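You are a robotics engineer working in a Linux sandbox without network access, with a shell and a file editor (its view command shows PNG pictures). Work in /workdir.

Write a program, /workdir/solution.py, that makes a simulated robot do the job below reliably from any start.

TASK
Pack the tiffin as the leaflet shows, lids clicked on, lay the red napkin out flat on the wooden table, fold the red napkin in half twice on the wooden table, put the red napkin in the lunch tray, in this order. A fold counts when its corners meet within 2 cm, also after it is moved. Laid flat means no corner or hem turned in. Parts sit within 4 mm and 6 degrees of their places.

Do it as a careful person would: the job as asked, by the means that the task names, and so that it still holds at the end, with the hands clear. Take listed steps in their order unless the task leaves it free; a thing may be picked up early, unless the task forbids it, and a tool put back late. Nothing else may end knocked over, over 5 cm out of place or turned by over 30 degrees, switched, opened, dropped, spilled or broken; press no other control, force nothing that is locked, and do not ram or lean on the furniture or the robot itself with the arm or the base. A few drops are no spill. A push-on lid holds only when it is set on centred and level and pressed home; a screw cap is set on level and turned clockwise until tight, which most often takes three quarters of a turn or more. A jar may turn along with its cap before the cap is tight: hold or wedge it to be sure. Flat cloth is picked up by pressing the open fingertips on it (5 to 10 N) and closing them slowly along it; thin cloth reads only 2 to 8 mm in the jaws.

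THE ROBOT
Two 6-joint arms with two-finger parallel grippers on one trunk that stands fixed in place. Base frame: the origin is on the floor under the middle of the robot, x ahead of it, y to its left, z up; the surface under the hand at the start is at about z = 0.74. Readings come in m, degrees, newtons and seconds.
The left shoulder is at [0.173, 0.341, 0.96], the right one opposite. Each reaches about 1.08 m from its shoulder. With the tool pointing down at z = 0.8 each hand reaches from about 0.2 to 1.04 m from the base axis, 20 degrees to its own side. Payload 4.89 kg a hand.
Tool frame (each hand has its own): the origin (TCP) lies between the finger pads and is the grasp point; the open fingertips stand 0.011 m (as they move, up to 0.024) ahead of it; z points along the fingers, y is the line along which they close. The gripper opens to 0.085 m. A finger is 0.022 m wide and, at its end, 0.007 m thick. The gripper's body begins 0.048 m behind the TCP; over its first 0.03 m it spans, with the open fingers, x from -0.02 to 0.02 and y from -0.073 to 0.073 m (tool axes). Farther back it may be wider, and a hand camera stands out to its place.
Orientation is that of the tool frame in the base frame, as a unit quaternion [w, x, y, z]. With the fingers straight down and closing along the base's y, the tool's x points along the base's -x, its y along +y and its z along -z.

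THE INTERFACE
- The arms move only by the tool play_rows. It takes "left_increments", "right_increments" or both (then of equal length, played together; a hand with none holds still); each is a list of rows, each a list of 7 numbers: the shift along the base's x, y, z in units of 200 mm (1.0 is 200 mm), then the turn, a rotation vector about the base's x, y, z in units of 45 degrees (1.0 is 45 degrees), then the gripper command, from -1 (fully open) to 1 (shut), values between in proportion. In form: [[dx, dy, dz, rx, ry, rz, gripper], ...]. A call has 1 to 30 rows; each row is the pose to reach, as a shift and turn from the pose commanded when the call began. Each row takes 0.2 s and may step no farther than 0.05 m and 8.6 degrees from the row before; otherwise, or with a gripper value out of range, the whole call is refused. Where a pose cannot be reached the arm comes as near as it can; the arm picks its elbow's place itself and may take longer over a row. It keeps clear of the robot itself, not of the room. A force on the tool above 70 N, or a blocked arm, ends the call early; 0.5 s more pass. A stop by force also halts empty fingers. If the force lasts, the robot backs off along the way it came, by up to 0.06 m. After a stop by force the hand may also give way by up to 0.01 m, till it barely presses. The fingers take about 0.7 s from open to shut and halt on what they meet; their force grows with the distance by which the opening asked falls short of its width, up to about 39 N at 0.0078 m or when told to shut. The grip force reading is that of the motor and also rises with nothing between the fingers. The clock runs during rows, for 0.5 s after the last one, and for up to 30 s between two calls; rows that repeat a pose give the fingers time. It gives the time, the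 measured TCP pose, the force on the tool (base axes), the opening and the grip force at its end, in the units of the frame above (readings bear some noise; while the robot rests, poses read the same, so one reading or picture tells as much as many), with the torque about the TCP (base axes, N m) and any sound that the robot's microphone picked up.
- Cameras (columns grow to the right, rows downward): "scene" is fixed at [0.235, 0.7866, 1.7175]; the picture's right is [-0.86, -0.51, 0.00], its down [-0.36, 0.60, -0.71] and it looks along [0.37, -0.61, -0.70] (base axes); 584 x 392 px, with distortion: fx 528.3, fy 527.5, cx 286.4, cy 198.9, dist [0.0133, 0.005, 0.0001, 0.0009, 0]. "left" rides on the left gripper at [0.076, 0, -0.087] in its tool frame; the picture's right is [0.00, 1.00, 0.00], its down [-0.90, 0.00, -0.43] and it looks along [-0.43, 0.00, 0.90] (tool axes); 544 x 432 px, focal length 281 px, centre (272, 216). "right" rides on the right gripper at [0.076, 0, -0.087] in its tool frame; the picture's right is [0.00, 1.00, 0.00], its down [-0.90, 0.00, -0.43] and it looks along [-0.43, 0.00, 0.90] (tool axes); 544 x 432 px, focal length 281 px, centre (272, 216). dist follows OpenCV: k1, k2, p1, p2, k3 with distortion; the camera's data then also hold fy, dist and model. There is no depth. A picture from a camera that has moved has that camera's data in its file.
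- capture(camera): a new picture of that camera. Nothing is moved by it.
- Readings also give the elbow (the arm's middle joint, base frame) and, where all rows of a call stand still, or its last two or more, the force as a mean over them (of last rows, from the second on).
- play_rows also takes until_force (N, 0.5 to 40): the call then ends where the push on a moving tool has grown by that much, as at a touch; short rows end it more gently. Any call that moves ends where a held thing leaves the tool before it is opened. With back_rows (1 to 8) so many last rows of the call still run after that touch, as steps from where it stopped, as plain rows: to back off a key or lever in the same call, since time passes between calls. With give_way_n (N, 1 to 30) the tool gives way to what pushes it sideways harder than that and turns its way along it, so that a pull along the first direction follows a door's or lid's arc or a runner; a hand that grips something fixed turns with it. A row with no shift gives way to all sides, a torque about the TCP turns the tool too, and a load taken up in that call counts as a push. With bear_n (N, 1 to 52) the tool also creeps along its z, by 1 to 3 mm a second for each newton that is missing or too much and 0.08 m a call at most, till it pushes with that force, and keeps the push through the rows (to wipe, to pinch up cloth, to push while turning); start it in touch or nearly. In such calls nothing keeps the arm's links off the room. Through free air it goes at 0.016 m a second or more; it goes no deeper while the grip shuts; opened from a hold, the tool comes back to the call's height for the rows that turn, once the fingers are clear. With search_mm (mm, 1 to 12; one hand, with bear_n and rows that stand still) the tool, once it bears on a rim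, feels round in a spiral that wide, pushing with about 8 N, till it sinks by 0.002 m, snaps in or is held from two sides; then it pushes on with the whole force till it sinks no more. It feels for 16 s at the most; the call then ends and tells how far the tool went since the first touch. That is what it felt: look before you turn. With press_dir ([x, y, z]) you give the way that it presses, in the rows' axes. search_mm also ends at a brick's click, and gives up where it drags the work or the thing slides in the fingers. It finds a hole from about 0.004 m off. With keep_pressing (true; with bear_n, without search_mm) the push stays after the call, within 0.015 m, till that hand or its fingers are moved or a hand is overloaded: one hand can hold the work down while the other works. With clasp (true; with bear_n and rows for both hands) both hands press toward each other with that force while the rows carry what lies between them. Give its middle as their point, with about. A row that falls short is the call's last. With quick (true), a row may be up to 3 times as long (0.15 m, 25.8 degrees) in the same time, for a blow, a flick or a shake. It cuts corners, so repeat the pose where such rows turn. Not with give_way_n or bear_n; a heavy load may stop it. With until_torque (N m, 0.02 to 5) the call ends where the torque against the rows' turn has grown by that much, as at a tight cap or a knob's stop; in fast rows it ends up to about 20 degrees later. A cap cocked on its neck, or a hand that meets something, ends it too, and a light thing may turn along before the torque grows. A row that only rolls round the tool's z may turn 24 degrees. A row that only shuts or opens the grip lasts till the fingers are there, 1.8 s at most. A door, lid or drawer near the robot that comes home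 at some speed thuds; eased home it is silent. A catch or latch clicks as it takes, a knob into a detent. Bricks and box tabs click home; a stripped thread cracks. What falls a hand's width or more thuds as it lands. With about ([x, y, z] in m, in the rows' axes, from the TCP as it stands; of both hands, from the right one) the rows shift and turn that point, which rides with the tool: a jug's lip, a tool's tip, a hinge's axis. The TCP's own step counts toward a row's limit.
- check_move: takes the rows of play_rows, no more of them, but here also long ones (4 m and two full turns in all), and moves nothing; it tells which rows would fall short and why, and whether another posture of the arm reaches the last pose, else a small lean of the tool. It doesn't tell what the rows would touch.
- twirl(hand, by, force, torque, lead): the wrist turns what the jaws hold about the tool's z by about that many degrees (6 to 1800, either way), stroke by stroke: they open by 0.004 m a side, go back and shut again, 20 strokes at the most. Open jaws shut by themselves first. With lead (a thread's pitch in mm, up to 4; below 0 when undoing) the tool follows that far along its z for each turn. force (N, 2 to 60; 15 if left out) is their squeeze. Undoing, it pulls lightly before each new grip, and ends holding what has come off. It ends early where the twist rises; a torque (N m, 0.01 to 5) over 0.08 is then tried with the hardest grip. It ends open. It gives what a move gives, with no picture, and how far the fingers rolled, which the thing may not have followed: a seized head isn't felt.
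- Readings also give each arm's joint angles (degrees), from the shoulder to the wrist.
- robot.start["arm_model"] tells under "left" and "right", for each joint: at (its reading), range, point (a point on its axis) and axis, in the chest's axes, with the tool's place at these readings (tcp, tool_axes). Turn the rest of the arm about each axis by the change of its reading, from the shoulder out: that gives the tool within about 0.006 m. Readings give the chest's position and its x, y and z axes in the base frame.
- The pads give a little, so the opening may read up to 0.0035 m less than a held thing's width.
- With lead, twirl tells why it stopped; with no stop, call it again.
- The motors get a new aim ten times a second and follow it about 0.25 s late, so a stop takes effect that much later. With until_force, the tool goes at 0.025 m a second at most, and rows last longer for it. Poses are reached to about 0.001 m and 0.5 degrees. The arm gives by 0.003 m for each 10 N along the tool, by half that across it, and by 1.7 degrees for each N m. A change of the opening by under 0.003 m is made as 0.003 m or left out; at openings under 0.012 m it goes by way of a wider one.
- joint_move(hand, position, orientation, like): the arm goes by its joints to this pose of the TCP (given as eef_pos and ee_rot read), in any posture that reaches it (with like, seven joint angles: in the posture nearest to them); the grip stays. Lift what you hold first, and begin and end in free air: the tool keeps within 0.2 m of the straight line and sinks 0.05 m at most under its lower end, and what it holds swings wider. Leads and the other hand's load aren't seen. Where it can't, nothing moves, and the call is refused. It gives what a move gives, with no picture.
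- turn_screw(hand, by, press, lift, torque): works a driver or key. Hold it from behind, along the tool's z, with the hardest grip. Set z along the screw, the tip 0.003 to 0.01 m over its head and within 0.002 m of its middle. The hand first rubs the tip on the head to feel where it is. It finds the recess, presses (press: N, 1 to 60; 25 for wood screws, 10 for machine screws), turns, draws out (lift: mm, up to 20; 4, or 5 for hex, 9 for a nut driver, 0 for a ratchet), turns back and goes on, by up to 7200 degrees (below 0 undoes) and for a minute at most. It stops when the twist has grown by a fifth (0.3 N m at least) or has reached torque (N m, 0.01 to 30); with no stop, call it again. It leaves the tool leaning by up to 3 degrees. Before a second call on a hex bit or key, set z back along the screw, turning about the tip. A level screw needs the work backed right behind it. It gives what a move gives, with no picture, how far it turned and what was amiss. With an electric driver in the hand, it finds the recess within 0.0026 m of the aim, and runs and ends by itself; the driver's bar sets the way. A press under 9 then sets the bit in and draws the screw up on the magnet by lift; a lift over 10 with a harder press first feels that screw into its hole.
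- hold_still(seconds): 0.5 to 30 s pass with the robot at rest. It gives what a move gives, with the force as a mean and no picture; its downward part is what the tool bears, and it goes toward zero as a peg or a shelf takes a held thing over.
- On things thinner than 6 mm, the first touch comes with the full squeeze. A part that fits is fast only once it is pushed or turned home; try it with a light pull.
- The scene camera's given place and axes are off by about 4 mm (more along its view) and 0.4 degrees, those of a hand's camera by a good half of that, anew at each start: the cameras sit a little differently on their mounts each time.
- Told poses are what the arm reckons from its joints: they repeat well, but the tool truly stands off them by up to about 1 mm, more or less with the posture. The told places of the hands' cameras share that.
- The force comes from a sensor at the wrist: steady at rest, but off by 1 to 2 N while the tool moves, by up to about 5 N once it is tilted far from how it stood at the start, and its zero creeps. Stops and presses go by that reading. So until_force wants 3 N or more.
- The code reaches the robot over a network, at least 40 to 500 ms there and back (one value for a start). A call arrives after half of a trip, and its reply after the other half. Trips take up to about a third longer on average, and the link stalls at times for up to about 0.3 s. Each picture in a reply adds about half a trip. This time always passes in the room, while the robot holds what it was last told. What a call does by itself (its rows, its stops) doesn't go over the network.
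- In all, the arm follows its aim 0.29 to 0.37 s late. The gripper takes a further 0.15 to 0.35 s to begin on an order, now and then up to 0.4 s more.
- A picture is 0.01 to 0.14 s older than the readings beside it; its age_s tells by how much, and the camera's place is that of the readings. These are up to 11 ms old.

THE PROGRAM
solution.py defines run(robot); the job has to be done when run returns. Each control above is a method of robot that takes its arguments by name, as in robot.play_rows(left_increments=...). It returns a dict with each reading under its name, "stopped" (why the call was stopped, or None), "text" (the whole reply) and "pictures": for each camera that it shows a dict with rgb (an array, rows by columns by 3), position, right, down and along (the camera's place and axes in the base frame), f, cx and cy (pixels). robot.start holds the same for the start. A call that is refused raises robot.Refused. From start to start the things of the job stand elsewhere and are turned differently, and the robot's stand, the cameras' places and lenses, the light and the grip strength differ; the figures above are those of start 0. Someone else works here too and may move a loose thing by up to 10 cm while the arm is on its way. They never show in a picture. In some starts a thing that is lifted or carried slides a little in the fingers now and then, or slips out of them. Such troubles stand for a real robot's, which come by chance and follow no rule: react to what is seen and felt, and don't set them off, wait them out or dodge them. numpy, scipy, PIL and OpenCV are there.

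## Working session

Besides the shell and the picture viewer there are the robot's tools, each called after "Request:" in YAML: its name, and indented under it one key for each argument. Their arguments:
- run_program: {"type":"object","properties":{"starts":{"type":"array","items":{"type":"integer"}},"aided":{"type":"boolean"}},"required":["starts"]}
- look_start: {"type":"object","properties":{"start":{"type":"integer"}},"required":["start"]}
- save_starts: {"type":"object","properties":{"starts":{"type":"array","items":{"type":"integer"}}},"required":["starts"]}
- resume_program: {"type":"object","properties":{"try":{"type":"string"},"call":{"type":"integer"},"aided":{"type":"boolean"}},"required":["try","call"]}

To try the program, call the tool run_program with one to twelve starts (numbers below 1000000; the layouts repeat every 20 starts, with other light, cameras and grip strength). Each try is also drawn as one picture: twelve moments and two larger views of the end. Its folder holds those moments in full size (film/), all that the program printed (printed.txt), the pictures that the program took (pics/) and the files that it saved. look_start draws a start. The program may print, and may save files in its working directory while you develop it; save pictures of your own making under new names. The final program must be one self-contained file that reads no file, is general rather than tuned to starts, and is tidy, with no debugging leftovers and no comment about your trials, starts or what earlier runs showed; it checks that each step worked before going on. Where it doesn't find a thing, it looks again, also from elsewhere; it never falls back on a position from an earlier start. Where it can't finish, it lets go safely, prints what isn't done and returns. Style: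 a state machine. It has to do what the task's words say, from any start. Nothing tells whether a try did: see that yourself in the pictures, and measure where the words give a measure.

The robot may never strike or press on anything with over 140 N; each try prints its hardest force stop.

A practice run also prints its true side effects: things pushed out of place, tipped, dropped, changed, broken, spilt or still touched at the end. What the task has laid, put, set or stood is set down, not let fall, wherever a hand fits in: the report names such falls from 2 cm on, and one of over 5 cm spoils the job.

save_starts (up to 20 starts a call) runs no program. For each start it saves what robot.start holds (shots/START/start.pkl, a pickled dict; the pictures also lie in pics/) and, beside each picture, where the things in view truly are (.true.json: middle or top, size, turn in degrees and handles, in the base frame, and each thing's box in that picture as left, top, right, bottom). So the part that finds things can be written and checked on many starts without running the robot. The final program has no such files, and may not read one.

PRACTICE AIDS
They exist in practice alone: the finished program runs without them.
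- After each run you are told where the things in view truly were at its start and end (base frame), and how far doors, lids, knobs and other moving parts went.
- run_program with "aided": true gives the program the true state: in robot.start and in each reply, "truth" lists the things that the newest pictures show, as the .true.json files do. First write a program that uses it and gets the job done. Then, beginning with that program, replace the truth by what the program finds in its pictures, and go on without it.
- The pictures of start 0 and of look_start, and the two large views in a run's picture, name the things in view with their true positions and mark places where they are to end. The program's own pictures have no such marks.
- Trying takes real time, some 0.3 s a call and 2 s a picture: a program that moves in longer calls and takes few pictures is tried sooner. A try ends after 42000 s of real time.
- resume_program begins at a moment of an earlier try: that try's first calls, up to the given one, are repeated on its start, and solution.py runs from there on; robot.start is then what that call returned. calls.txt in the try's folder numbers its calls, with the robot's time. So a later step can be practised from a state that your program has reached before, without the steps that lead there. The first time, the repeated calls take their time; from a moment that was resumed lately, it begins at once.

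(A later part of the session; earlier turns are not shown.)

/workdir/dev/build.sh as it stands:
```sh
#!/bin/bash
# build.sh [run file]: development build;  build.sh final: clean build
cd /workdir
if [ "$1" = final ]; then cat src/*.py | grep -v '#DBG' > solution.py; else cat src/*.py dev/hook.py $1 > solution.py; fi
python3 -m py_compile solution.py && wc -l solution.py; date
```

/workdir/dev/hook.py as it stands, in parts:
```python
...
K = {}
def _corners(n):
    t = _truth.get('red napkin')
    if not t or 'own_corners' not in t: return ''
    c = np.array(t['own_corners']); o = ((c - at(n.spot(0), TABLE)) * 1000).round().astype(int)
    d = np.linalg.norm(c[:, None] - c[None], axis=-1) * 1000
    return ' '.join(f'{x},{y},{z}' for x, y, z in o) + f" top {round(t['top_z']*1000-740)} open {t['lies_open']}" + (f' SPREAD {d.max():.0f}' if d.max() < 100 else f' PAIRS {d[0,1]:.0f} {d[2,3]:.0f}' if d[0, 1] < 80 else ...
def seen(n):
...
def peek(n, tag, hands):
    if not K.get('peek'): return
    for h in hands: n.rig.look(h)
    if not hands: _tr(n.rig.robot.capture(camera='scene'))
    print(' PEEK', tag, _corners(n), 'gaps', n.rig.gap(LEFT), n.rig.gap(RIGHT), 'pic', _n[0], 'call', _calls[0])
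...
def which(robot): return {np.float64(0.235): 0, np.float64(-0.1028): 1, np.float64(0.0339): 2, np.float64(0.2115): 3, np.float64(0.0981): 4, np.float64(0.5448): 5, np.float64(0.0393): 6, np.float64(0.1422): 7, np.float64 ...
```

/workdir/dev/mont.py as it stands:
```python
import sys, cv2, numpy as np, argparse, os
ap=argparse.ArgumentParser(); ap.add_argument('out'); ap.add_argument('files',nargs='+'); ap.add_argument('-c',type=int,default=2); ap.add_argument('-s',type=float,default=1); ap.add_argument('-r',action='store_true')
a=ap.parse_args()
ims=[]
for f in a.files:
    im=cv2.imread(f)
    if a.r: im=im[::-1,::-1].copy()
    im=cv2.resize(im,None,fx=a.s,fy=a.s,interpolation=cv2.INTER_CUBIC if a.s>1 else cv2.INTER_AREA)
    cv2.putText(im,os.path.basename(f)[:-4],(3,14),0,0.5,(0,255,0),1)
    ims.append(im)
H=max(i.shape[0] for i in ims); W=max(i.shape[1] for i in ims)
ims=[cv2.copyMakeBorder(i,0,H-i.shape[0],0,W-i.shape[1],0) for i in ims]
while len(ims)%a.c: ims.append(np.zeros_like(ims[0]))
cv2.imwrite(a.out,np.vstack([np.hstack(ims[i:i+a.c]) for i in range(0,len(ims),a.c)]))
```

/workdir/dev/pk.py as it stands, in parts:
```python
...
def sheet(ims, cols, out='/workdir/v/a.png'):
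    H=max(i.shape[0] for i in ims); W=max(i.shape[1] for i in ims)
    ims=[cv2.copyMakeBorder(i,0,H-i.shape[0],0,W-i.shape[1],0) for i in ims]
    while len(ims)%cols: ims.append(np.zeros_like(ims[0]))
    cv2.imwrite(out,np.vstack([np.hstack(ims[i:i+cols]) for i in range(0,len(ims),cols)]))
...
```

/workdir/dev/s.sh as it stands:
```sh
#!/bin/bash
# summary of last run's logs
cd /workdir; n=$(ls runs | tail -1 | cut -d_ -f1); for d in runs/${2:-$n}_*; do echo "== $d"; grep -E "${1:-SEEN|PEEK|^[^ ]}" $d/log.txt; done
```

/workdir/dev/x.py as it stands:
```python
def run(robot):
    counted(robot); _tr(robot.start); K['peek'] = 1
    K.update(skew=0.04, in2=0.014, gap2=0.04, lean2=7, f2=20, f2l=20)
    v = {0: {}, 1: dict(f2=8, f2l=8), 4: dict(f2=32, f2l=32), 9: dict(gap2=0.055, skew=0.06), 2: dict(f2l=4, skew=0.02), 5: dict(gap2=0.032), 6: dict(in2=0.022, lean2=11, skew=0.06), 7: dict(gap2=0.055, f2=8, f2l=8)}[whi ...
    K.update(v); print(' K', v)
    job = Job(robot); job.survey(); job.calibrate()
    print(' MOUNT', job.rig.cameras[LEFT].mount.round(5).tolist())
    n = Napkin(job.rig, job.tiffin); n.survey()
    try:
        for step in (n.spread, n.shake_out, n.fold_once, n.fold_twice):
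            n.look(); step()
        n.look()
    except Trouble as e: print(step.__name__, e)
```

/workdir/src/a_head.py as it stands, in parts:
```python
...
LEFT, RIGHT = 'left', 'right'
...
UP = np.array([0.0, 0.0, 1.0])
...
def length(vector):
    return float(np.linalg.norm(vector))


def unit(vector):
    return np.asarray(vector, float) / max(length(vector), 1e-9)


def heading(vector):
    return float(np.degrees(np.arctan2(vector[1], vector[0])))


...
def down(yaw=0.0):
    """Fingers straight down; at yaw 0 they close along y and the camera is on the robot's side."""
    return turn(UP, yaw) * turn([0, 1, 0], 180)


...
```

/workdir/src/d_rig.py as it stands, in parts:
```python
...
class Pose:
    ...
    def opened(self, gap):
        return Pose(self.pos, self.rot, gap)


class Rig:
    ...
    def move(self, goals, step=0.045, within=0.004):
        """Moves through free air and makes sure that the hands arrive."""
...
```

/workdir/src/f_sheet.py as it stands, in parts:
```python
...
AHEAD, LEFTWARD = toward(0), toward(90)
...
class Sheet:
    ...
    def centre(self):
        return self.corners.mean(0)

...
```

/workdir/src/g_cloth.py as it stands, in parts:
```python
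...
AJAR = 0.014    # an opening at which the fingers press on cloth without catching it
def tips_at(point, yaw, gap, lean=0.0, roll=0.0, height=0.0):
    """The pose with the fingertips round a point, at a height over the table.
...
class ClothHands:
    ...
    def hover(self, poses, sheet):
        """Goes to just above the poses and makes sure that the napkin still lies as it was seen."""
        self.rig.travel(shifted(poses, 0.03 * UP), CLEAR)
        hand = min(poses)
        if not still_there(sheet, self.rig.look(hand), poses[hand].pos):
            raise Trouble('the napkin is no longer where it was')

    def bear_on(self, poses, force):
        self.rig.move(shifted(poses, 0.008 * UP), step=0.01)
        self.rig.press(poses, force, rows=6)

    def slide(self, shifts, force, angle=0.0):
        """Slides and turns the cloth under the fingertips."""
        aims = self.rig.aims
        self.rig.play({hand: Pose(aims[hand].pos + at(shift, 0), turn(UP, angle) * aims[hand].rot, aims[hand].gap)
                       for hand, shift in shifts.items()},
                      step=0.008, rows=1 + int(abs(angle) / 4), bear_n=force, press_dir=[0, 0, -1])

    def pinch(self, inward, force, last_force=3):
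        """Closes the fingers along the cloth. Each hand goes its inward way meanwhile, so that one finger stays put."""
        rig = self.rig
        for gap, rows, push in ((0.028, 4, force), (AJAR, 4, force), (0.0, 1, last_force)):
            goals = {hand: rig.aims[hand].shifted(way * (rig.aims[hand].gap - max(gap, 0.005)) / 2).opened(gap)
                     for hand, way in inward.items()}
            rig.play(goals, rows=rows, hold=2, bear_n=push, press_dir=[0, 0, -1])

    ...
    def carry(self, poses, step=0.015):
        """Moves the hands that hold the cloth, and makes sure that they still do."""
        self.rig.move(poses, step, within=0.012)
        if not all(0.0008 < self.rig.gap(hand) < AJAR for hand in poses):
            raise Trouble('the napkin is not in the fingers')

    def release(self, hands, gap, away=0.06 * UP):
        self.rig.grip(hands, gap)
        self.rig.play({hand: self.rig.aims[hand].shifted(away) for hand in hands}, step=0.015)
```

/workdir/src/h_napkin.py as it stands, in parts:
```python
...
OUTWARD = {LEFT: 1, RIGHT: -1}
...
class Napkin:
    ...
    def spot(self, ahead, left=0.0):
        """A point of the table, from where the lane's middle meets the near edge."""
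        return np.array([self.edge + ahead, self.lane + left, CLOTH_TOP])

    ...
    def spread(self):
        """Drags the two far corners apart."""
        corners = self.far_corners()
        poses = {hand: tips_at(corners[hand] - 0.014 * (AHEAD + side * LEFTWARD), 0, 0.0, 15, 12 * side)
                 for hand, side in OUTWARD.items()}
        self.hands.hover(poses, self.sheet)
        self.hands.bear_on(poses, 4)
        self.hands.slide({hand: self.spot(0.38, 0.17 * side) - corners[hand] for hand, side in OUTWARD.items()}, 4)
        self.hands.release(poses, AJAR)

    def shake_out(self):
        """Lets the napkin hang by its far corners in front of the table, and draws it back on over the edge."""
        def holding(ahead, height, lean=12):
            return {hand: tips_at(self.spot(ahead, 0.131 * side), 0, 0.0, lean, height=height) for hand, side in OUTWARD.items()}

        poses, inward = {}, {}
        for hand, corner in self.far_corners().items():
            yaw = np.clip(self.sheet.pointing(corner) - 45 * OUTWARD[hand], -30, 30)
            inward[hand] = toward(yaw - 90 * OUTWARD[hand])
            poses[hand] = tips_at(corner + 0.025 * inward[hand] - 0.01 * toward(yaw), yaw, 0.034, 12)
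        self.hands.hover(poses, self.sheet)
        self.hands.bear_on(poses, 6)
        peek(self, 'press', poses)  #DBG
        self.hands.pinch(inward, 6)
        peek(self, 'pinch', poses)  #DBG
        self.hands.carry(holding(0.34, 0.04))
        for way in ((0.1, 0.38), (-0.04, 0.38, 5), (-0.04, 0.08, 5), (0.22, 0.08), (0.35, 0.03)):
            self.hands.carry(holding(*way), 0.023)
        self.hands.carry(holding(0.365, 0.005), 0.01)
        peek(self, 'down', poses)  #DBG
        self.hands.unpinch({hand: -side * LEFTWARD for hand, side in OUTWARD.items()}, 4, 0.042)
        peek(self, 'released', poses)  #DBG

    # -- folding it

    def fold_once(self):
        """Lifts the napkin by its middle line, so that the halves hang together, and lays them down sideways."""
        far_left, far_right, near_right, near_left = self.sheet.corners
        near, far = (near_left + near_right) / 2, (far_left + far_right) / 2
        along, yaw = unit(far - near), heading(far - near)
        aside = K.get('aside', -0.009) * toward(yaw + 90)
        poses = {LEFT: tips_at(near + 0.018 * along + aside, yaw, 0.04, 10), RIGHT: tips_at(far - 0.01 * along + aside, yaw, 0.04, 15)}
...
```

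Request:
run_program:
  starts: [0,1,4,9,2,5,6,7]
  aided: true

```text
start 0: the program ran to its end; ended at 188 s after 115 calls; force stops 0; side effects: none; picture: runs/044_start0/film.png
truly, at the start (base frame, m): bottom tiffin tin middle [0.676, 0.269, 0.771], turned -90.0 degrees; mini mayo tub middle [0.575, 0.343, 0.762], turned 104.0 degrees; cooling ring middle [0.681, 0.401, 0.758], turned -90.0 degrees; cutlet tin middle [0.814, 0.269, 0.773], turned -90.0 degrees; white tub lid middle [0.556, 0.26, 0.755], turned -48.0 degrees; tiffin lid middle [0.814, 0.399, 0.765], turned -90.0 degrees; red napkin middle [0.734, 0.007, 0.754], its own corners [[0.901, 0.091, 0.741], [0.894, -0.089, 0.744], [0.569, -0.078, 0.741], [0.573, 0.087, 0.742]], 40% lying open; wooden table top [0.892, 0.005, 0.74], turned -90.0 degrees; lunch tray top [0.665, -0.324, 0.744], turned -89.0 degrees; lunch tray middle [0.665, -0.324, 0.749], turned -89.0 degrees
truly, at the end (base frame, m): bottom tiffin tin middle [0.676, 0.269, 0.771], turned -90.0 degrees; mini mayo tub middle [0.575, 0.343, 0.762], turned 104.0 degrees; cooling ring middle [0.681, 0.401, 0.758], turned -90.0 degrees; cutlet tin middle [0.814, 0.269, 0.773], turned -90.0 degrees; white tub lid middle [0.556, 0.26, 0.755], turned -48.0 degrees; tiffin lid middle [0.814, 0.399, 0.765], turned -90.0 degrees; red napkin middle [0.648, 0.026, 0.75], its own corners [[0.636, 0.106, 0.741], [0.607, -0.103, 0.741], [0.568, -0.094, 0.741], [0.518, 0.082, 0.741]], 33% lying open; wooden table top [0.892, 0.005, 0.74], turned -90.0 degrees; lunch tray top [0.665, -0.324, 0.744], turned -89.0 degrees; lunch tray middle [0.665, -0.324, 0.749], turned -89.0 degrees; tiffin leaflet middle [1.081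, 0.125, 0.873], turned -90.0 degrees; tiffin board middle [0.706, 0.333, 0.744], turned -90.0 degrees

start 1: the program ran to its end; ended at 225 s after 115 calls; force stops 0; side effects: none; picture: runs/044_start1/film.png
truly, at the start (base frame, m): bottom tiffin tin middle [0.576, 0.119, 0.771], turned -90.0 degrees; mini mayo tub middle [0.446, 0.218, 0.762], turned -34.0 degrees; cooling ring middle [0.581, 0.251, 0.758], turned -90.0 degrees; cutlet tin middle [0.714, 0.119, 0.773], turned -90.0 degrees; white tub lid middle [0.471, 0.113, 0.755], turned 20.0 degrees; tiffin lid middle [0.714, 0.249, 0.765], turned -90.0 degrees; red napkin middle [0.634, -0.143, 0.754], its own corners [[0.801, -0.059, 0.741], [0.794, -0.238, 0.744], [0.469, -0.228, 0.741], [0.473, -0.063, 0.742]], 40% lying open; wooden table top [0.793, -0.145, 0.74], turned -90.0 degrees; lunch tray top [0.591, -0.473, 0.744], turned -90.0 degrees; tiffin board middle [0.606, 0.183, 0.744], turned -90.0 degrees; lunch tray middle [0.591, -0.473, 0.749], turned -90.0 degrees; tiffin leaflet middle [0.981, -0.025, 0.873], turned -90.0 degrees
truly, at the end (base frame, m): bottom tiffin tin middle [0.576, 0.119, 0.771], turned -90.0 degrees; mini mayo tub middle [0.446, 0.218, 0.762], turned -34.0 degrees; cooling ring middle [0.581, 0.251, 0.758], turned -90.0 degrees; cutlet tin middle [0.714, 0.119, 0.773], turned -90.0 degrees; white tub lid middle [0.471, 0.113, 0.755], turned 20.0 degrees; tiffin lid middle [0.714, 0.249, 0.765], turned -90.0 degrees; red napkin middle [0.561, -0.144, 0.748], its own corners [[0.53, -0.152, 0.741], [0.517, -0.268, 0.745], [0.463, -0.23, 0.741], [0.455, -0.161, 0.741]], 31% lying open; wooden table top [0.793, -0.145, 0.74], turned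 -90.0 degrees; lunch tray top [0.591, -0.473, 0.744], turned -90.0 degrees; lunch tray middle [0.591, -0.473, 0.749], turned -90.0 degrees; tiffin leaflet middle [0.981, -0.025, 0.873], turned -90.0 degrees; tiffin board middle [0.606, 0.183, 0.744], turned -90.0 degrees

start 4: the program ran to its end; ended at 206 s after 116 calls; force stops 0; side effects: none; picture: runs/044_start4/film.png
truly, at the start (base frame, m): bottom tiffin tin middle [0.724, 0.168, 0.771], turned -91.0 degrees; mini mayo tub middle [0.609, 0.326, 0.762], turned 130.0 degrees; cooling ring middle [0.732, 0.3, 0.758], turned -91.0 degrees; cutlet tin middle [0.862, 0.166, 0.773], turned -91.0 degrees; white tub lid middle [0.597, 0.097, 0.751], turned -172.0 degrees; tiffin lid middle [0.864, 0.296, 0.765], turned -91.0 degrees; red napkin middle [0.784, -0.093, 0.754], its own corners [[0.951, -0.009, 0.741], [0.944, -0.189, 0.744], [0.619, -0.178, 0.741], [0.623, -0.013, 0.742]], 40% lying open; wooden table top [0.942, -0.095, 0.74], turned -90.0 degrees; lunch tray top [0.741, -0.423, 0.744], turned -90.0 degrees; tiffin board middle [0.755, 0.232, 0.744], turned -91.0 degrees
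truly, at the end (base frame, m): bottom tiffin tin middle [0.724, 0.168, 0.771], turned -91.0 degrees; mini mayo tub middle [0.609, 0.326, 0.762], turned 130.0 degrees; cooling ring middle [0.732, 0.3, 0.758], turned -91.0 degrees; cutlet tin middle [0.862, 0.166, 0.773], turned -91.0 degrees; white tub lid middle [0.597, 0.097, 0.751], turned -172.0 degrees; tiffin lid middle [0.864, 0.296, 0.765], turned -91.0 degrees; red napkin middle [0.72, -0.12, 0.742], its own corners [[0.64, -0.224, 0.741], [0.645, -0.192, 0.741], [0.623, -0.183, 0.745], [0.632, -0.211, 0.741]], 29% lying open; wooden table top [0.942, -0.095, 0.74], turned -90.0 degrees; lunch tray top [0.741, -0.423, 0.744], turned -90.0 degrees; lunch tray middle [0.741, -0.423, 0.749], turned -90.0 degrees; tiffin board middle [0.755, 0.232, 0.744], turned -91.0 degrees; tiffin leaflet middle [1.131, 0.025, 0.873], turned -90.0 degrees

start 9: the program ran to its end; ended at 185 s after 115 calls; force stops 0; side effects: none; picture: runs/044_start9/film.png
truly, at the start (base frame, m): bottom tiffin tin middle [0.526, 0.319, 0.771], turned -90.0 degrees; mini mayo tub middle [0.425, 0.401, 0.762], turned -75.0 degrees; cooling ring middle [0.531, 0.451, 0.758], turned -90.0 degrees; cutlet tin middle [0.664, 0.319, 0.773], turned -90.0 degrees; white tub lid middle [0.389, 0.257, 0.751], turned -57.0 degrees; tiffin lid middle [0.664, 0.449, 0.765], turned -90.0 degrees; red napkin middle [0.584, 0.057, 0.754], its own corners [[0.751, 0.141, 0.741], [0.744, -0.039, 0.744], [0.419, -0.028, 0.741], [0.423, 0.137, 0.742]], 40% lying open; wooden table top [0.742, 0.055, 0.74], turned -90.0 degrees; lunch tray top [0.541, -0.273, 0.744], turned -90.0 degrees; tiffin board middle [0.556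, 0.383, 0.744], turned -90.0 degrees; lunch tray middle [0.541, -0.273, 0.749], turned -90.0 degrees; tiffin leaflet middle [0.931, 0.175, 0.873], turned -90.0 degrees
truly, at the end (base frame, m): bottom tiffin tin middle [0.526, 0.319, 0.771], turned -90.0 degrees; mini mayo tub middle [0.425, 0.401, 0.762], turned -75.0 degrees; cooling ring middle [0.531, 0.451, 0.758], turned -90.0 degrees; cutlet tin middle [0.664, 0.319, 0.773], turned -90.0 degrees; white tub lid middle [0.389, 0.257, 0.751], turned -57.0 degrees; tiffin lid middle [0.664, 0.449, 0.765], turned -90.0 degrees; red napkin middle [0.529, 0.029, 0.744], its own corners [[0.448, -0.064, 0.741], [0.46, -0.047, 0.74], [0.429, -0.031, 0.741], [0.444, -0.061, 0.741]], 27% lying open; wooden table top [0.742, 0.055, 0.74], turned -90.0 degrees; lunch tray top [0.541, -0.273, 0.744], turned -90.0 degrees; lunch tray middle [0.541, -0.273, 0.749], turned -90.0 degrees; tiffin leaflet middle [0.931, 0.175, 0.873], turned -90.0 degrees; tiffin board middle [0.556, 0.383, 0.744], turned -90.0 degrees

start 2: the program ran to its end; ended at 185 s after 115 calls; force stops 0; side effects: none; picture: runs/044_start2/film.png
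truly, at the start (base frame, m): bottom tiffin tin middle [0.626, 0.169, 0.771], turned -90.0 degrees; mini mayo tub middle [0.539, 0.349, 0.762], turned -172.0 degrees; cooling ring middle [0.631, 0.301, 0.758], turned -90.0 degrees; cutlet tin middle [0.764, 0.169, 0.773], turned -90.0 degrees; white tub lid middle [0.492, 0.264, 0.755], turned -20.0 degrees; tiffin lid middle [0.764, 0.299, 0.765], turned -90.0 degrees; red napkin middle [0.684, -0.093, 0.754], its own corners [[0.851, -0.009, 0.741], [0.844, -0.188, 0.744], [0.519, -0.178, 0.741], [0.523, -0.013, 0.742]], 40% lying open; lunch tray top [0.641, -0.423, 0.744], turned -90.0 degrees; tiffin board middle [0.656, 0.233, 0.744], turned -90.0 degrees; lunch tray middle [0.641, -0.423, 0.749], turned -90.0 degrees
truly, at the end (base frame, m): bottom tiffin tin middle [0.626, 0.169, 0.771], turned -90.0 degrees; mini mayo tub middle [0.539, 0.349, 0.762], turned -172.0 degrees; cooling ring middle [0.631, 0.301, 0.758], turned -90.0 degrees; cutlet tin middle [0.764, 0.169, 0.773], turned -90.0 degrees; white tub lid middle [0.492, 0.264, 0.755], turned -20.0 degrees; red napkin middle [0.618, -0.122, 0.742], its own corners [[0.541, -0.229, 0.741], [0.545, -0.196, 0.741], [0.528, -0.192, 0.744], [0.53, -0.213, 0.741]], 29% lying open; wooden table top [0.843, -0.095, 0.74], turned -90.0 degrees; lunch tray top [0.641, -0.423, 0.744], turned -90.0 degrees; lunch tray middle [0.641, -0.423, 0.749], turned -90.0 degrees; tiffin leaflet middle [1.031, 0.025, 0.873], turned -90.0 degrees; tiffin board middle [0.656, 0.233, 0.744], turned -90.0 degrees

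start 5: the program ran to its end; ended at 156 s after 88 calls; force stops 0; side effects: none; picture: runs/044_start5/film.png
truly, at the start (base frame, m): bottom tiffin tin middle [0.726, 0.277, 0.771], turned -90.0 degrees; mini mayo tub middle [0.581, 0.424, 0.759], turned 161.0 degrees; cooling ring middle [0.731, 0.409, 0.758], turned -90.0 degrees; cutlet tin middle [0.864, 0.277, 0.773], turned -90.0 degrees; white tub lid middle [0.592, 0.307, 0.755], turned -14.0 degrees; tiffin lid middle [0.864, 0.407, 0.765], turned -90.0 degrees; red napkin middle [0.784, 0.007, 0.754], its own corners [[0.951, 0.091, 0.741], [0.944, -0.089, 0.744], [0.619, -0.078, 0.741], [0.623, 0.087, 0.742]], 40% lying open; wooden table top [0.942, 0.005, 0.74], turned -90.0 degrees; lunch tray top [0.741, -0.323, 0.744], turned -90.0 degrees; lunch tray middle [0.741, -0.323, 0.749], turned -90.0 degrees; tiffin board middle [0.756, 0.341, 0.744], turned -90.0 degrees
truly, at the end (base frame, m): bottom tiffin tin middle [0.726, 0.277, 0.771], turned -90.0 degrees; mini mayo tub middle [0.581, 0.424, 0.759], turned 161.0 degrees; cooling ring middle [0.731, 0.409, 0.758], turned -90.0 degrees; cutlet tin middle [0.864, 0.277, 0.773], turned -90.0 degrees; white tub lid middle [0.592, 0.307, 0.755], turned -14.0 degrees; tiffin lid middle [0.864, 0.407, 0.765], turned -90.0 degrees; red napkin middle [0.74, -0.015, 0.742], its own corners [[0.916, -0.11, 0.741], [0.919, -0.086, 0.742], [0.561, -0.087, 0.743], [0.564, -0.106, 0.741]], 52% lying open; wooden table top [0.942, 0.005, 0.74], turned -90.0 degrees; lunch tray top [0.741, -0.323, 0.744], turned -90.0 degrees; tiffin leaflet middle [1.131, 0.125, 0.873], turned -90.0 degrees; tiffin board middle [0.756,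 0.341, 0.744], turned -90.0 degrees; lunch tray middle [0.741, -0.323, 0.749], turned -90.0 degrees
fold_twice a hand cannot get to where it should

start 6: the program ran to its end; ended at 187 s after 115 calls; force stops 0; side effects: none; picture: runs/044_start6/film.png
truly, at the start (base frame, m): bottom tiffin tin middle [0.626, 0.219, 0.771], turned -90.0 degrees; mini mayo tub middle [0.507, 0.302, 0.762], turned -4.0 degrees; cooling ring middle [0.631, 0.351, 0.758], turned -90.0 degrees; cutlet tin middle [0.764, 0.219, 0.773], turned -90.0 degrees; white tub lid middle [0.507, 0.149, 0.752], turned -59.0 degrees; tiffin lid middle [0.764, 0.349, 0.765], turned -90.0 degrees; red napkin middle [0.684, -0.043, 0.754], its own corners [[0.851, 0.041, 0.741], [0.844, -0.139, 0.744], [0.519, -0.128, 0.741], [0.523, 0.037, 0.742]], 40% lying open; wooden table top [0.842, -0.045, 0.74], turned -90.0 degrees; lunch tray top [0.641, -0.373, 0.744], turned -90.0 degrees; tiffin board middle [0.656, 0.283, 0.744], turned -90.0 degrees; lunch tray middle [0.641, -0.373, 0.749], turned -90.0 degrees; tiffin leaflet middle [1.031, 0.075, 0.873], turned -90.0 degrees
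truly, at the end (base frame, m): bottom tiffin tin middle [0.626, 0.219, 0.771], turned -90.0 degrees; mini mayo tub middle [0.507, 0.302, 0.762], turned -4.0 degrees; cooling ring middle [0.631, 0.351, 0.758], turned -90.0 degrees; cutlet tin middle [0.764, 0.219, 0.773], turned -90.0 degrees; white tub lid middle [0.507, 0.149, 0.752], turned -59.0 degrees; tiffin lid middle [0.764, 0.349, 0.765], turned -90.0 degrees; red napkin middle [0.621, -0.064, 0.744], its own corners [[0.541, -0.161, 0.741], [0.559, -0.145, 0.74], [0.515, -0.12, 0.741], [0.529, -0.151, 0.741]], 28% lying open; wooden table top [0.842, -0.045, 0.74], turned -90.0 degrees; lunch tray top [0.641, -0.373, 0.744], turned -90.0 degrees; lunch tray middle [0.641, -0.373, 0.749], turned -90.0 degrees; tiffin leaflet middle [1.031, 0.075, 0.873], turned -90.0 degrees; tiffin board middle [0.656, 0.283, 0.744], turned -90.0 degrees

start 7: the program ran to its end; ended at 198 s after 121 calls; force stops 0; side effects: none; picture: runs/044_start7/film.png
truly, at the start (base frame, m): bottom tiffin tin middle [0.623, 0.177, 0.771], turned -90.0 degrees; mini mayo tub middle [0.519, 0.22, 0.762], turned -166.0 degrees; cooling ring middle [0.628, 0.309, 0.758], turned -90.0 degrees; cutlet tin middle [0.761, 0.177, 0.773], turned -90.0 degrees; white tub lid middle [0.524, 0.099, 0.751], turned 71.0 degrees; tiffin lid middle [0.761, 0.307, 0.765], turned -90.0 degrees; red napkin middle [0.684, -0.093, 0.754], its own corners [[0.851, -0.009, 0.741], [0.844, -0.188, 0.744], [0.519, -0.178, 0.741], [0.523, -0.013, 0.742]], 40% lying open; wooden table top [0.843, -0.095, 0.74], turned -90.0 degrees; lunch tray top [0.619, -0.427, 0.744], turned -92.0 degrees; tiffin board middle [0.653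, 0.241, 0.744], turned -90.0 degrees; lunch tray middle [0.619, -0.427, 0.749], turned -92.0 degrees
truly, at the end (base frame, m): bottom tiffin tin middle [0.623, 0.177, 0.771], turned -90.0 degrees; mini mayo tub middle [0.519, 0.22, 0.762], turned -166.0 degrees; cooling ring middle [0.628, 0.309, 0.758], turned -90.0 degrees; cutlet tin middle [0.761, 0.177, 0.773], turned -90.0 degrees; white tub lid middle [0.524, 0.099, 0.751], turned 71.0 degrees; red napkin middle [0.62, -0.141, 0.743], its own corners [[0.531, -0.237, 0.741], [0.548, -0.213, 0.741], [0.528, -0.211, 0.744], [0.545, -0.245, 0.741]], 27% lying open; wooden table top [0.843, -0.095, 0.74], turned -90.0 degrees; lunch tray top [0.619, -0.427, 0.744], turned -92.0 degrees; lunch tray middle [0.619, -0.427, 0.749], turned -92.0 degrees; tiffin leaflet middle [1.031, 0.025, 0.873], turned -90.0 degrees
```

```bash
cd /workdir && dev/s.sh "SEEN|PEEK [a-z]*2|^ K|^[^ ]" | grep -vE "open 0.(4|6.) " | sed 's/ pic.*//; s/SEEN.*share/S/; s/dents.*|//'; python3 dev/mont.py v/a.png $(for s in 0 1 2 4 5 6 7 9; do ls runs/044_start$s/sheet_*.png | tail -n 1; done) -c 4 -s 0.7
```

```text
== runs/044_start0
 K {}
 S 0.982 sides [343. 351. 345. 348.]  TRUE 376,166,1 379,-182,1 27,-190,1 28,163,5 top 7 open 0.97
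 S 0.497 sides [174. 372. 166. 355.]  TRUE 370,-95,2 353,-100,2 -3,-82,1 17,-89,1 top 23 open 0.49 PAIRS 18 21
 PEEK pinch2 361,-83,3 333,-98,1 12,-78,1 27,-81,1 top 24 open 0.46 PAIRS 32 15 gaps 0.0019 0.0019
 PEEK up2 256,41,3 174,-91,35 166,-80,4 95,14,1 top 195 open 0.15 gaps 0.0019 0.0019
 PEEK down2 137,111,1 108,-98,1 69,-89,1 19,87,1 top 49 open 0.32 gaps 0.0019 0.0019
 S 0.345 sides [161. 164. 301. 278.]  TRUE 137,111,1 108,-98,1 69,-89,1 19,87,1 top 46 open 0.33
== runs/044_start1
 K {'f2': 8, 'f2l': 8}
 S 0.508 sides [256. 347.  88. 355.]  TRUE 380,182,1 400,-72,3 66,-71,1 71,90,1 top 30 open 0.51
 S 0.976 sides [343. 347. 348. 342.]  TRUE 373,159,6 370,-176,1 16,-181,1 25,171,5 top 10 open 0.96
 S 0.514 sides [170. 372. 182. 351.]  TRUE 374,-88,2 357,-96,1 -1,-81,1 24,-106,1 top 15 open 0.51 PAIRS 19 35
 PEEK pinch2 356,-89,2 337,-100,1 16,-84,1 37,-105,1 top 21 open 0.46 PAIRS 22 30 gaps 0.0024 0.002
 PEEK up2 220,-2,1 181,-96,43 168,-77,11 162,-28,1 top 204 open 0.09 gaps 0.0024 0.002
 PEEK down2 128,3,1 115,-113,2 63,-75,1 53,-5,1 top 33 open 0.29 gaps 0.0024 0.002
 S 0.309 sides [169. 193. 243. 201.]  TRUE 128,3,1 115,-113,5 61,-75,1 53,-6,1 top 31 open 0.31
== runs/044_start2
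 K {'f2l': 4, 'skew': 0.02}
 S 0.987 sides [347. 349. 343. 350.]  TRUE 377,178,1 382,-175,1 28,-189,1 24,162,5 top 6 open 0.99
 S 0.541 sides [187. 356. 185. 354.]  TRUE 375,-110,1 370,-81,2 13,-83,2 21,-106,1 top 9 open 0.55 PAIRS 29 24
 PEEK pinch2 357,-112,1 354,-80,2 31,-83,2 39,-106,1 top 19 open 0.5 PAIRS 32 24 gaps 0.004 0.0024
 PEEK up2 205,-117,30 198,-84,30 180,-82,29 191,-102,28 top 208 open 0.05 SPREAD 43 gaps 0.004 0.0024
 PEEK down2 90,-121,1 94,-89,1 77,-84,4 79,-105,1 top 28 open 0.27 SPREAD 39 gaps 0.004 0.0024
 S 0.286 sides [191. 181. 200. 181.]  TRUE 90,-121,1 94,-88,1 77,-84,4 79,-105,1 top 16 open 0.29 SPREAD 39
== runs/044_start4
 K {'f2': 32, 'f2l': 32}
 S 0.988 sides [347. 350. 344. 347.]  TRUE 378,175,1 382,-179,1 28,-189,1 25,163,6 top 6 open 1.0
 S 0.543 sides [188. 357. 187. 352.]  TRUE 375,-110,1 371,-83,2 14,-84,3 21,-108,1 top 9 open 0.53 PAIRS 27 25
 PEEK pinch2 360,-113,1 360,-82,2 35,-82,3 42,-107,1 top 19 open 0.5 PAIRS 31 26 gaps 0.0054 0.0024
 PEEK up2 208,-111,27 195,-79,27 172,-72,29 187,-99,29 top 207 open 0.06 SPREAD 53 gaps 0.0024 0.002
 PEEK down2 89,-114,1 94,-82,1 71,-73,5 81,-101,1 top 28 open 0.27 SPREAD 45 gaps 0.0024 0.002
 S 0.290 sides [191. 185. 200. 182.]  TRUE 89,-114,1 94,-82,1 72,-73,5 81,-101,1 top 17 open 0.29 SPREAD 45
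== runs/044_start5
 K {'gap2': 0.032}
 S 0.990 sides [347. 347. 346. 351.]  TRUE 375,173,1 380,-180,1 28,-190,1 24,163,5 top 6 open 0.99
fold_twice a hand cannot get to where it should
== runs/044_start6
 K {'in2': 0.022, 'lean2': 11, 'skew': 0.06}
 S 0.993 sides [346. 352. 345. 351.]  TRUE 377,174,1 379,-179,1 27,-189,1 25,164,5 top 6 open 0.98
 S 0.521 sides [169. 367. 187. 357.]  TRUE 385,-86,1 368,-85,6 14,-84,1 31,-106,1 top 17 open 0.51 PAIRS 18 28
 PEEK pinch2 366,-93,1 350,-84,6 34,-80,1 52,-105,1 top 17 open 0.47 PAIRS 19 31 gaps 0.0047 0.0028
 PEEK up2 184,-105,25 191,-87,37 174,-53,8 187,-87,18 top 196 open 0.07 SPREAD 56 gaps 0.0019 0.0025
 PEEK down2 90,-103,1 109,-87,0 64,-62,1 78,-93,1 top 26 open 0.27 SPREAD 51 gaps 0.0019 0.0025
 S 0.290 sides [189. 199. 202. 176.]  TRUE 90,-103,1 108,-87,0 64,-62,1 78,-93,1 top 27 open 0.28 SPREAD 51
== runs/044_start7
 K {'gap2': 0.055, 'f2': 8, 'f2l': 8}
 S 0.993 sides [349. 351. 344. 352.]  TRUE 378,175,1 380,-177,1 26,-177,15 26,166,8 top 15 open 0.97
 S 0.524 sides [199. 357. 163. 355.]  TRUE 370,-112,1 370,-82,2 13,-76,20 24,-61,1 top 20 open 0.53 PAIRS 30 27
 PEEK pinch2 347,-108,1 342,-79,2 38,-78,17 57,-56,1 top 27 open 0.46 PAIRS 29 33 gaps 0.0048 0.0024
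 PEEK up2 212,-107,25 194,-86,37 177,-82,30 204,-104,45 top 208 open 0.06 SPREAD 43 gaps 0.0045 0.0024
 PEEK down2 81,-112,1 98,-88,1 78,-86,4 95,-120,1 top 34 open 0.26 SPREAD 38 gaps 0.0045 0.0024
 S 0.281 sides [187. 183. 195. 184.]  TRUE 81,-112,1 98,-88,1 78,-86,4 95,-120,1 top 20 open 0.27 SPREAD 38
== runs/044_start9
 K {'gap2': 0.055, 'skew': 0.06}
 S 0.499 sides [250. 346.  84. 354.]  TRUE 378,183,1 400,-69,4 67,-67,1 72,96,1 top 31 open 0.5
 S 0.974 sides [348. 354. 347. 330.]  TRUE 374,154,8 371,-185,1 16,-182,1 26,170,5 top 13 open 0.98
 S 0.521 sides [176. 360. 184. 350.]  TRUE 373,-91,1 370,-82,2 11,-84,1 23,-107,1 top 16 open 0.51 PAIRS 10 26
 PEEK pinch2 328,-111,1 333,-87,2 38,-83,1 55,-112,1 top 26 open 0.44 PAIRS 25 34 gaps 0.0026 0.0026
 PEEK up2 179,-103,37 192,-86,40 172,-74,25 179,-101,34 top 206 open 0.06 SPREAD 32 gaps 0.0026 0.0023
 PEEK down2 97,-105,1 109,-88,0 78,-71,1 93,-102,1 top 35 open 0.25 SPREAD 39 gaps 0.0026 0.0023
 S 0.271 sides [189. 185. 193. 173.]  TRUE 97,-105,1 109,-88,0 78,-72,1 93,-102,1 top 29 open 0.27 SPREAD 38
```

View /workdir/v/a.png

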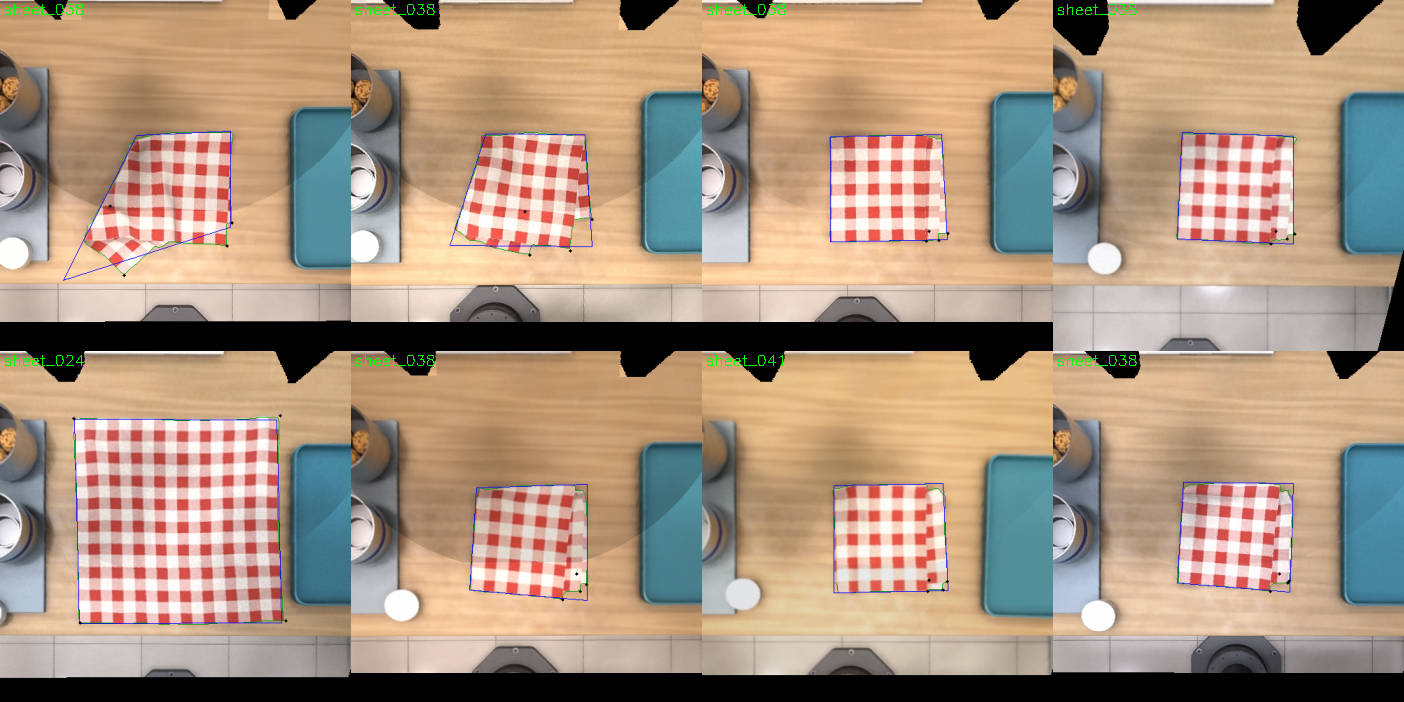

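```bash
cd /workdir && python3 - <<'E'
p='src/h_napkin.py'; s=open(p).read()
s=s.replace("corners[hand] - 0.014 * (AHEAD + side * LEFTWARD), 0, 0.0, 15, 12 * side)","corners[hand] - 0.002 * AHEAD - 0.021 * side * LEFTWARD, 0, 0.0, 15, 14 * side)")
s=s.replace("def holding(ahead, height, lean=12):","def holding(ahead, height, lean=12, y=0):").replace("self.spot(ahead, 0.131 * side)","self.spot(ahead, y + 0.131 * side)")
s=s.replace("(-0.04, 0.08, 5), (0.22, 0.08)","(-0.04, 0.08, 5, K['drift']), (0.22, 0.08, 12, K['drift'] / 2)")
s=s[:s.index('    # -- folding it')]+'''    def square_up(self):
        """Draws the ends of the shorter diagonal apart."""
        far_left, far_right, near_right, near_left = self.sheet.corners
        ends = min({LEFT: far_left, RIGHT: near_right}, {LEFT: near_left, RIGHT: far_right}, key=lambda ends: length(ends[LEFT] - ends[RIGHT]))
        way = unit(ends[LEFT] - ends[RIGHT])
        poses = {hand: tips_at(ends[hand] - 0.035 * side * way + 0.01 * AHEAD, 0, AJAR, 10) for hand, side in OUTWARD.items()}
        self.hands.hover(poses, self.sheet)
        self.hands.bear_on(poses, 5)
        self.hands.slide({hand: side * way * K['pull'] for hand, side in OUTWARD.items()}, 5)
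        peek(self, 'pulled', [])  #DBG
        self.hands.release(poses, AJAR)

    # -- folding it

    def fold_once(self):
        """Lifts the napkin by its middle line, so that the halves hang together, and lays them down sideways."""
        far_left, far_right, near_right, near_left = self.sheet.corners
        near, far = (near_left + near_right) / 2, (far_left + far_right) / 2
        along, yaw = unit(far - near), heading(far - near)
        poses = {LEFT: tips_at(near + 0.018 * along, yaw, 0.036, 10), RIGHT: tips_at(far - 0.01 * along, yaw, 0.036, 15)}
        span = length(far - near) - 0.028
        way = K['way']

        def holding(aside, height, roll=0):
            return {LEFT: tips_at(self.spot(0.04, way * aside), 0, 0.0, 10, way * roll, height),
                    RIGHT: tips_at(self.spot(0.04 + span, way * aside), 0, 0.0, 15, way * roll, height)}

        self.hands.hover(poses, self.sheet)
        self.hands.bear_on(poses, 6)
        self.hands.pinch(dict.fromkeys(poses, 0 * UP), 6)
        self.hands.carry(holding(0.0, 0.19))
        peek(self, 'up1', [])  #DBG
        self.hands.carry(holding(-0.14, 0.18, K['roll1'] / 2))
        self.hands.carry(holding(0.06, K['h1'], K['roll1']))
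        peek(self, 'down1', poses)  #DBG
        self.hands.release(poses, AJAR, 0.035 * way * LEFTWARD + K['rise1'] * UP)

    def fold_twice(self):
        """Lifts the halved napkin by its middle line, and lays it down."""
        far_left, far_right, near_right, near_left = self.sheet.corners
        ends = {LEFT: (far_left + near_left) / 2, RIGHT: (far_right + near_right) / 2}
        across = unit(ends[LEFT] - ends[RIGHT])
        poses = {hand: tips_at(ends[hand] - side * K['in2'] * across, heading(-side * across), K['gap2'], K['lean2']) for hand, side in OUTWARD.items()}
        half, left = length(ends[LEFT] - ends[RIGHT]) / 2 - K['in2'], self.sheet.centre[1] - self.lane

        def holding(ahead, height, roll=0):
            return {hand: tips_at(self.spot(ahead, left + side * half), -90 * side, 0.0, K['lean2'], -side * roll, height) for hand, side in OUTWARD.items()}

        self.hands.hover(poses, self.sheet)
        self.hands.bear_on(poses, K['f2'])
        self.hands.pinch(dict.fromkeys(poses, 0 * UP), K['f2'], K['f2l'])
        peek(self, 'pinch2', poses)  #DBG
        self.hands.carry(holding(self.sheet.centre[0] - self.edge, 0.19))
        peek(self, 'up2', [])  #DBG
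        self.hands.carry(holding(0.27, 0.18, K['roll2'] / 2))
        self.hands.carry(holding(0.08, K['h2'], K['roll2']))
        peek(self, 'down2', poses)  #DBG
        self.hands.release(poses, AJAR, -0.05 * AHEAD + K['rise2'] * UP)
        self.rig.move({hand: pose.opened(AJAR) for hand, pose in holding(0.04, 0.08).items()}, within=0.03)


'''
open(p,'w').write(s)
p='src/g_cloth.py'; s=open(p).read()
s=s.replace('''        for gap, rows, push in ((0.028, 4, force), (AJAR, 4, force), (0.0, 1, last_force)):''','''        rows = int(max(rig.aims[hand].gap for hand in inward) / 0.005)
        for gap, rows, push in ((AJAR, rows, force), (0.0, 1, last_force)):''')
open(p,'w').write(s)
p='dev/x.py'; s=open(p).read()
a=s.index('    K.update(skew'); b=s.index('    K.update(v)')
s=s[:a]+'''    K.update(drift=0, pull=0, way=1, roll1=0, h1=0.005, rise1=0, in2=0.018, gap2=0.07, lean2=8, f2=20, f2l=10, roll2=0, h2=0.01, rise2=0)
    R1 = dict(roll1=40, h1=0.012, rise1=0.01); R2 = dict(roll2=40, h2=0.016, rise2=0.01)
    v = {0: dict(way=-1, drift=0.025, **R1, **R2), 1: dict(drift=0.025), 4: dict(pull=0.008, f2=10, **R1), 9: dict(pull=0.008, way=-1, **R2), 2: dict(pull=0.015, h1=0.008, f2=32, h2=0.015), 5: dict(way=-1, gap2=0.06, **R1, **R2)}[which(robot)]
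'''+s[b:]
s=s.replace("n.shake_out, n.fold_once","n.shake_out, *[n.square_up] * (K['pull'] > 0), n.fold_once")
open(p,'w').write(s)
p='dev/hook.py'; s=open(p).read()
s=s.replace("if d[0, 1] < 80 else '')","if d[0, 1] < 80 else f' DIAG {d[0,2]-d[1,3]:.0f}')")
open(p,'w').write(s)
E
tail -n 3 runs/044_start5/log.txt; dev/build.sh dev/x.py
```

```text
      t=156.2 l p=[0.5811, 0.0854, 0.9025] e=[-0.1  0.  -7.5] F=[-0.4, 0.1, 0.1] g=0.0301/0.0    REACH
      t=156.2 r p=[0.8943, 0.0756, 0.8759] e=[ -4.1  -2.3 -34.1] F=[-0.1, -0.7, 0.4] g=0.0296/0.1    REACH
fold_twice a hand cannot get to where it should
1439 solution.py
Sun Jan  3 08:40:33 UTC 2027
```

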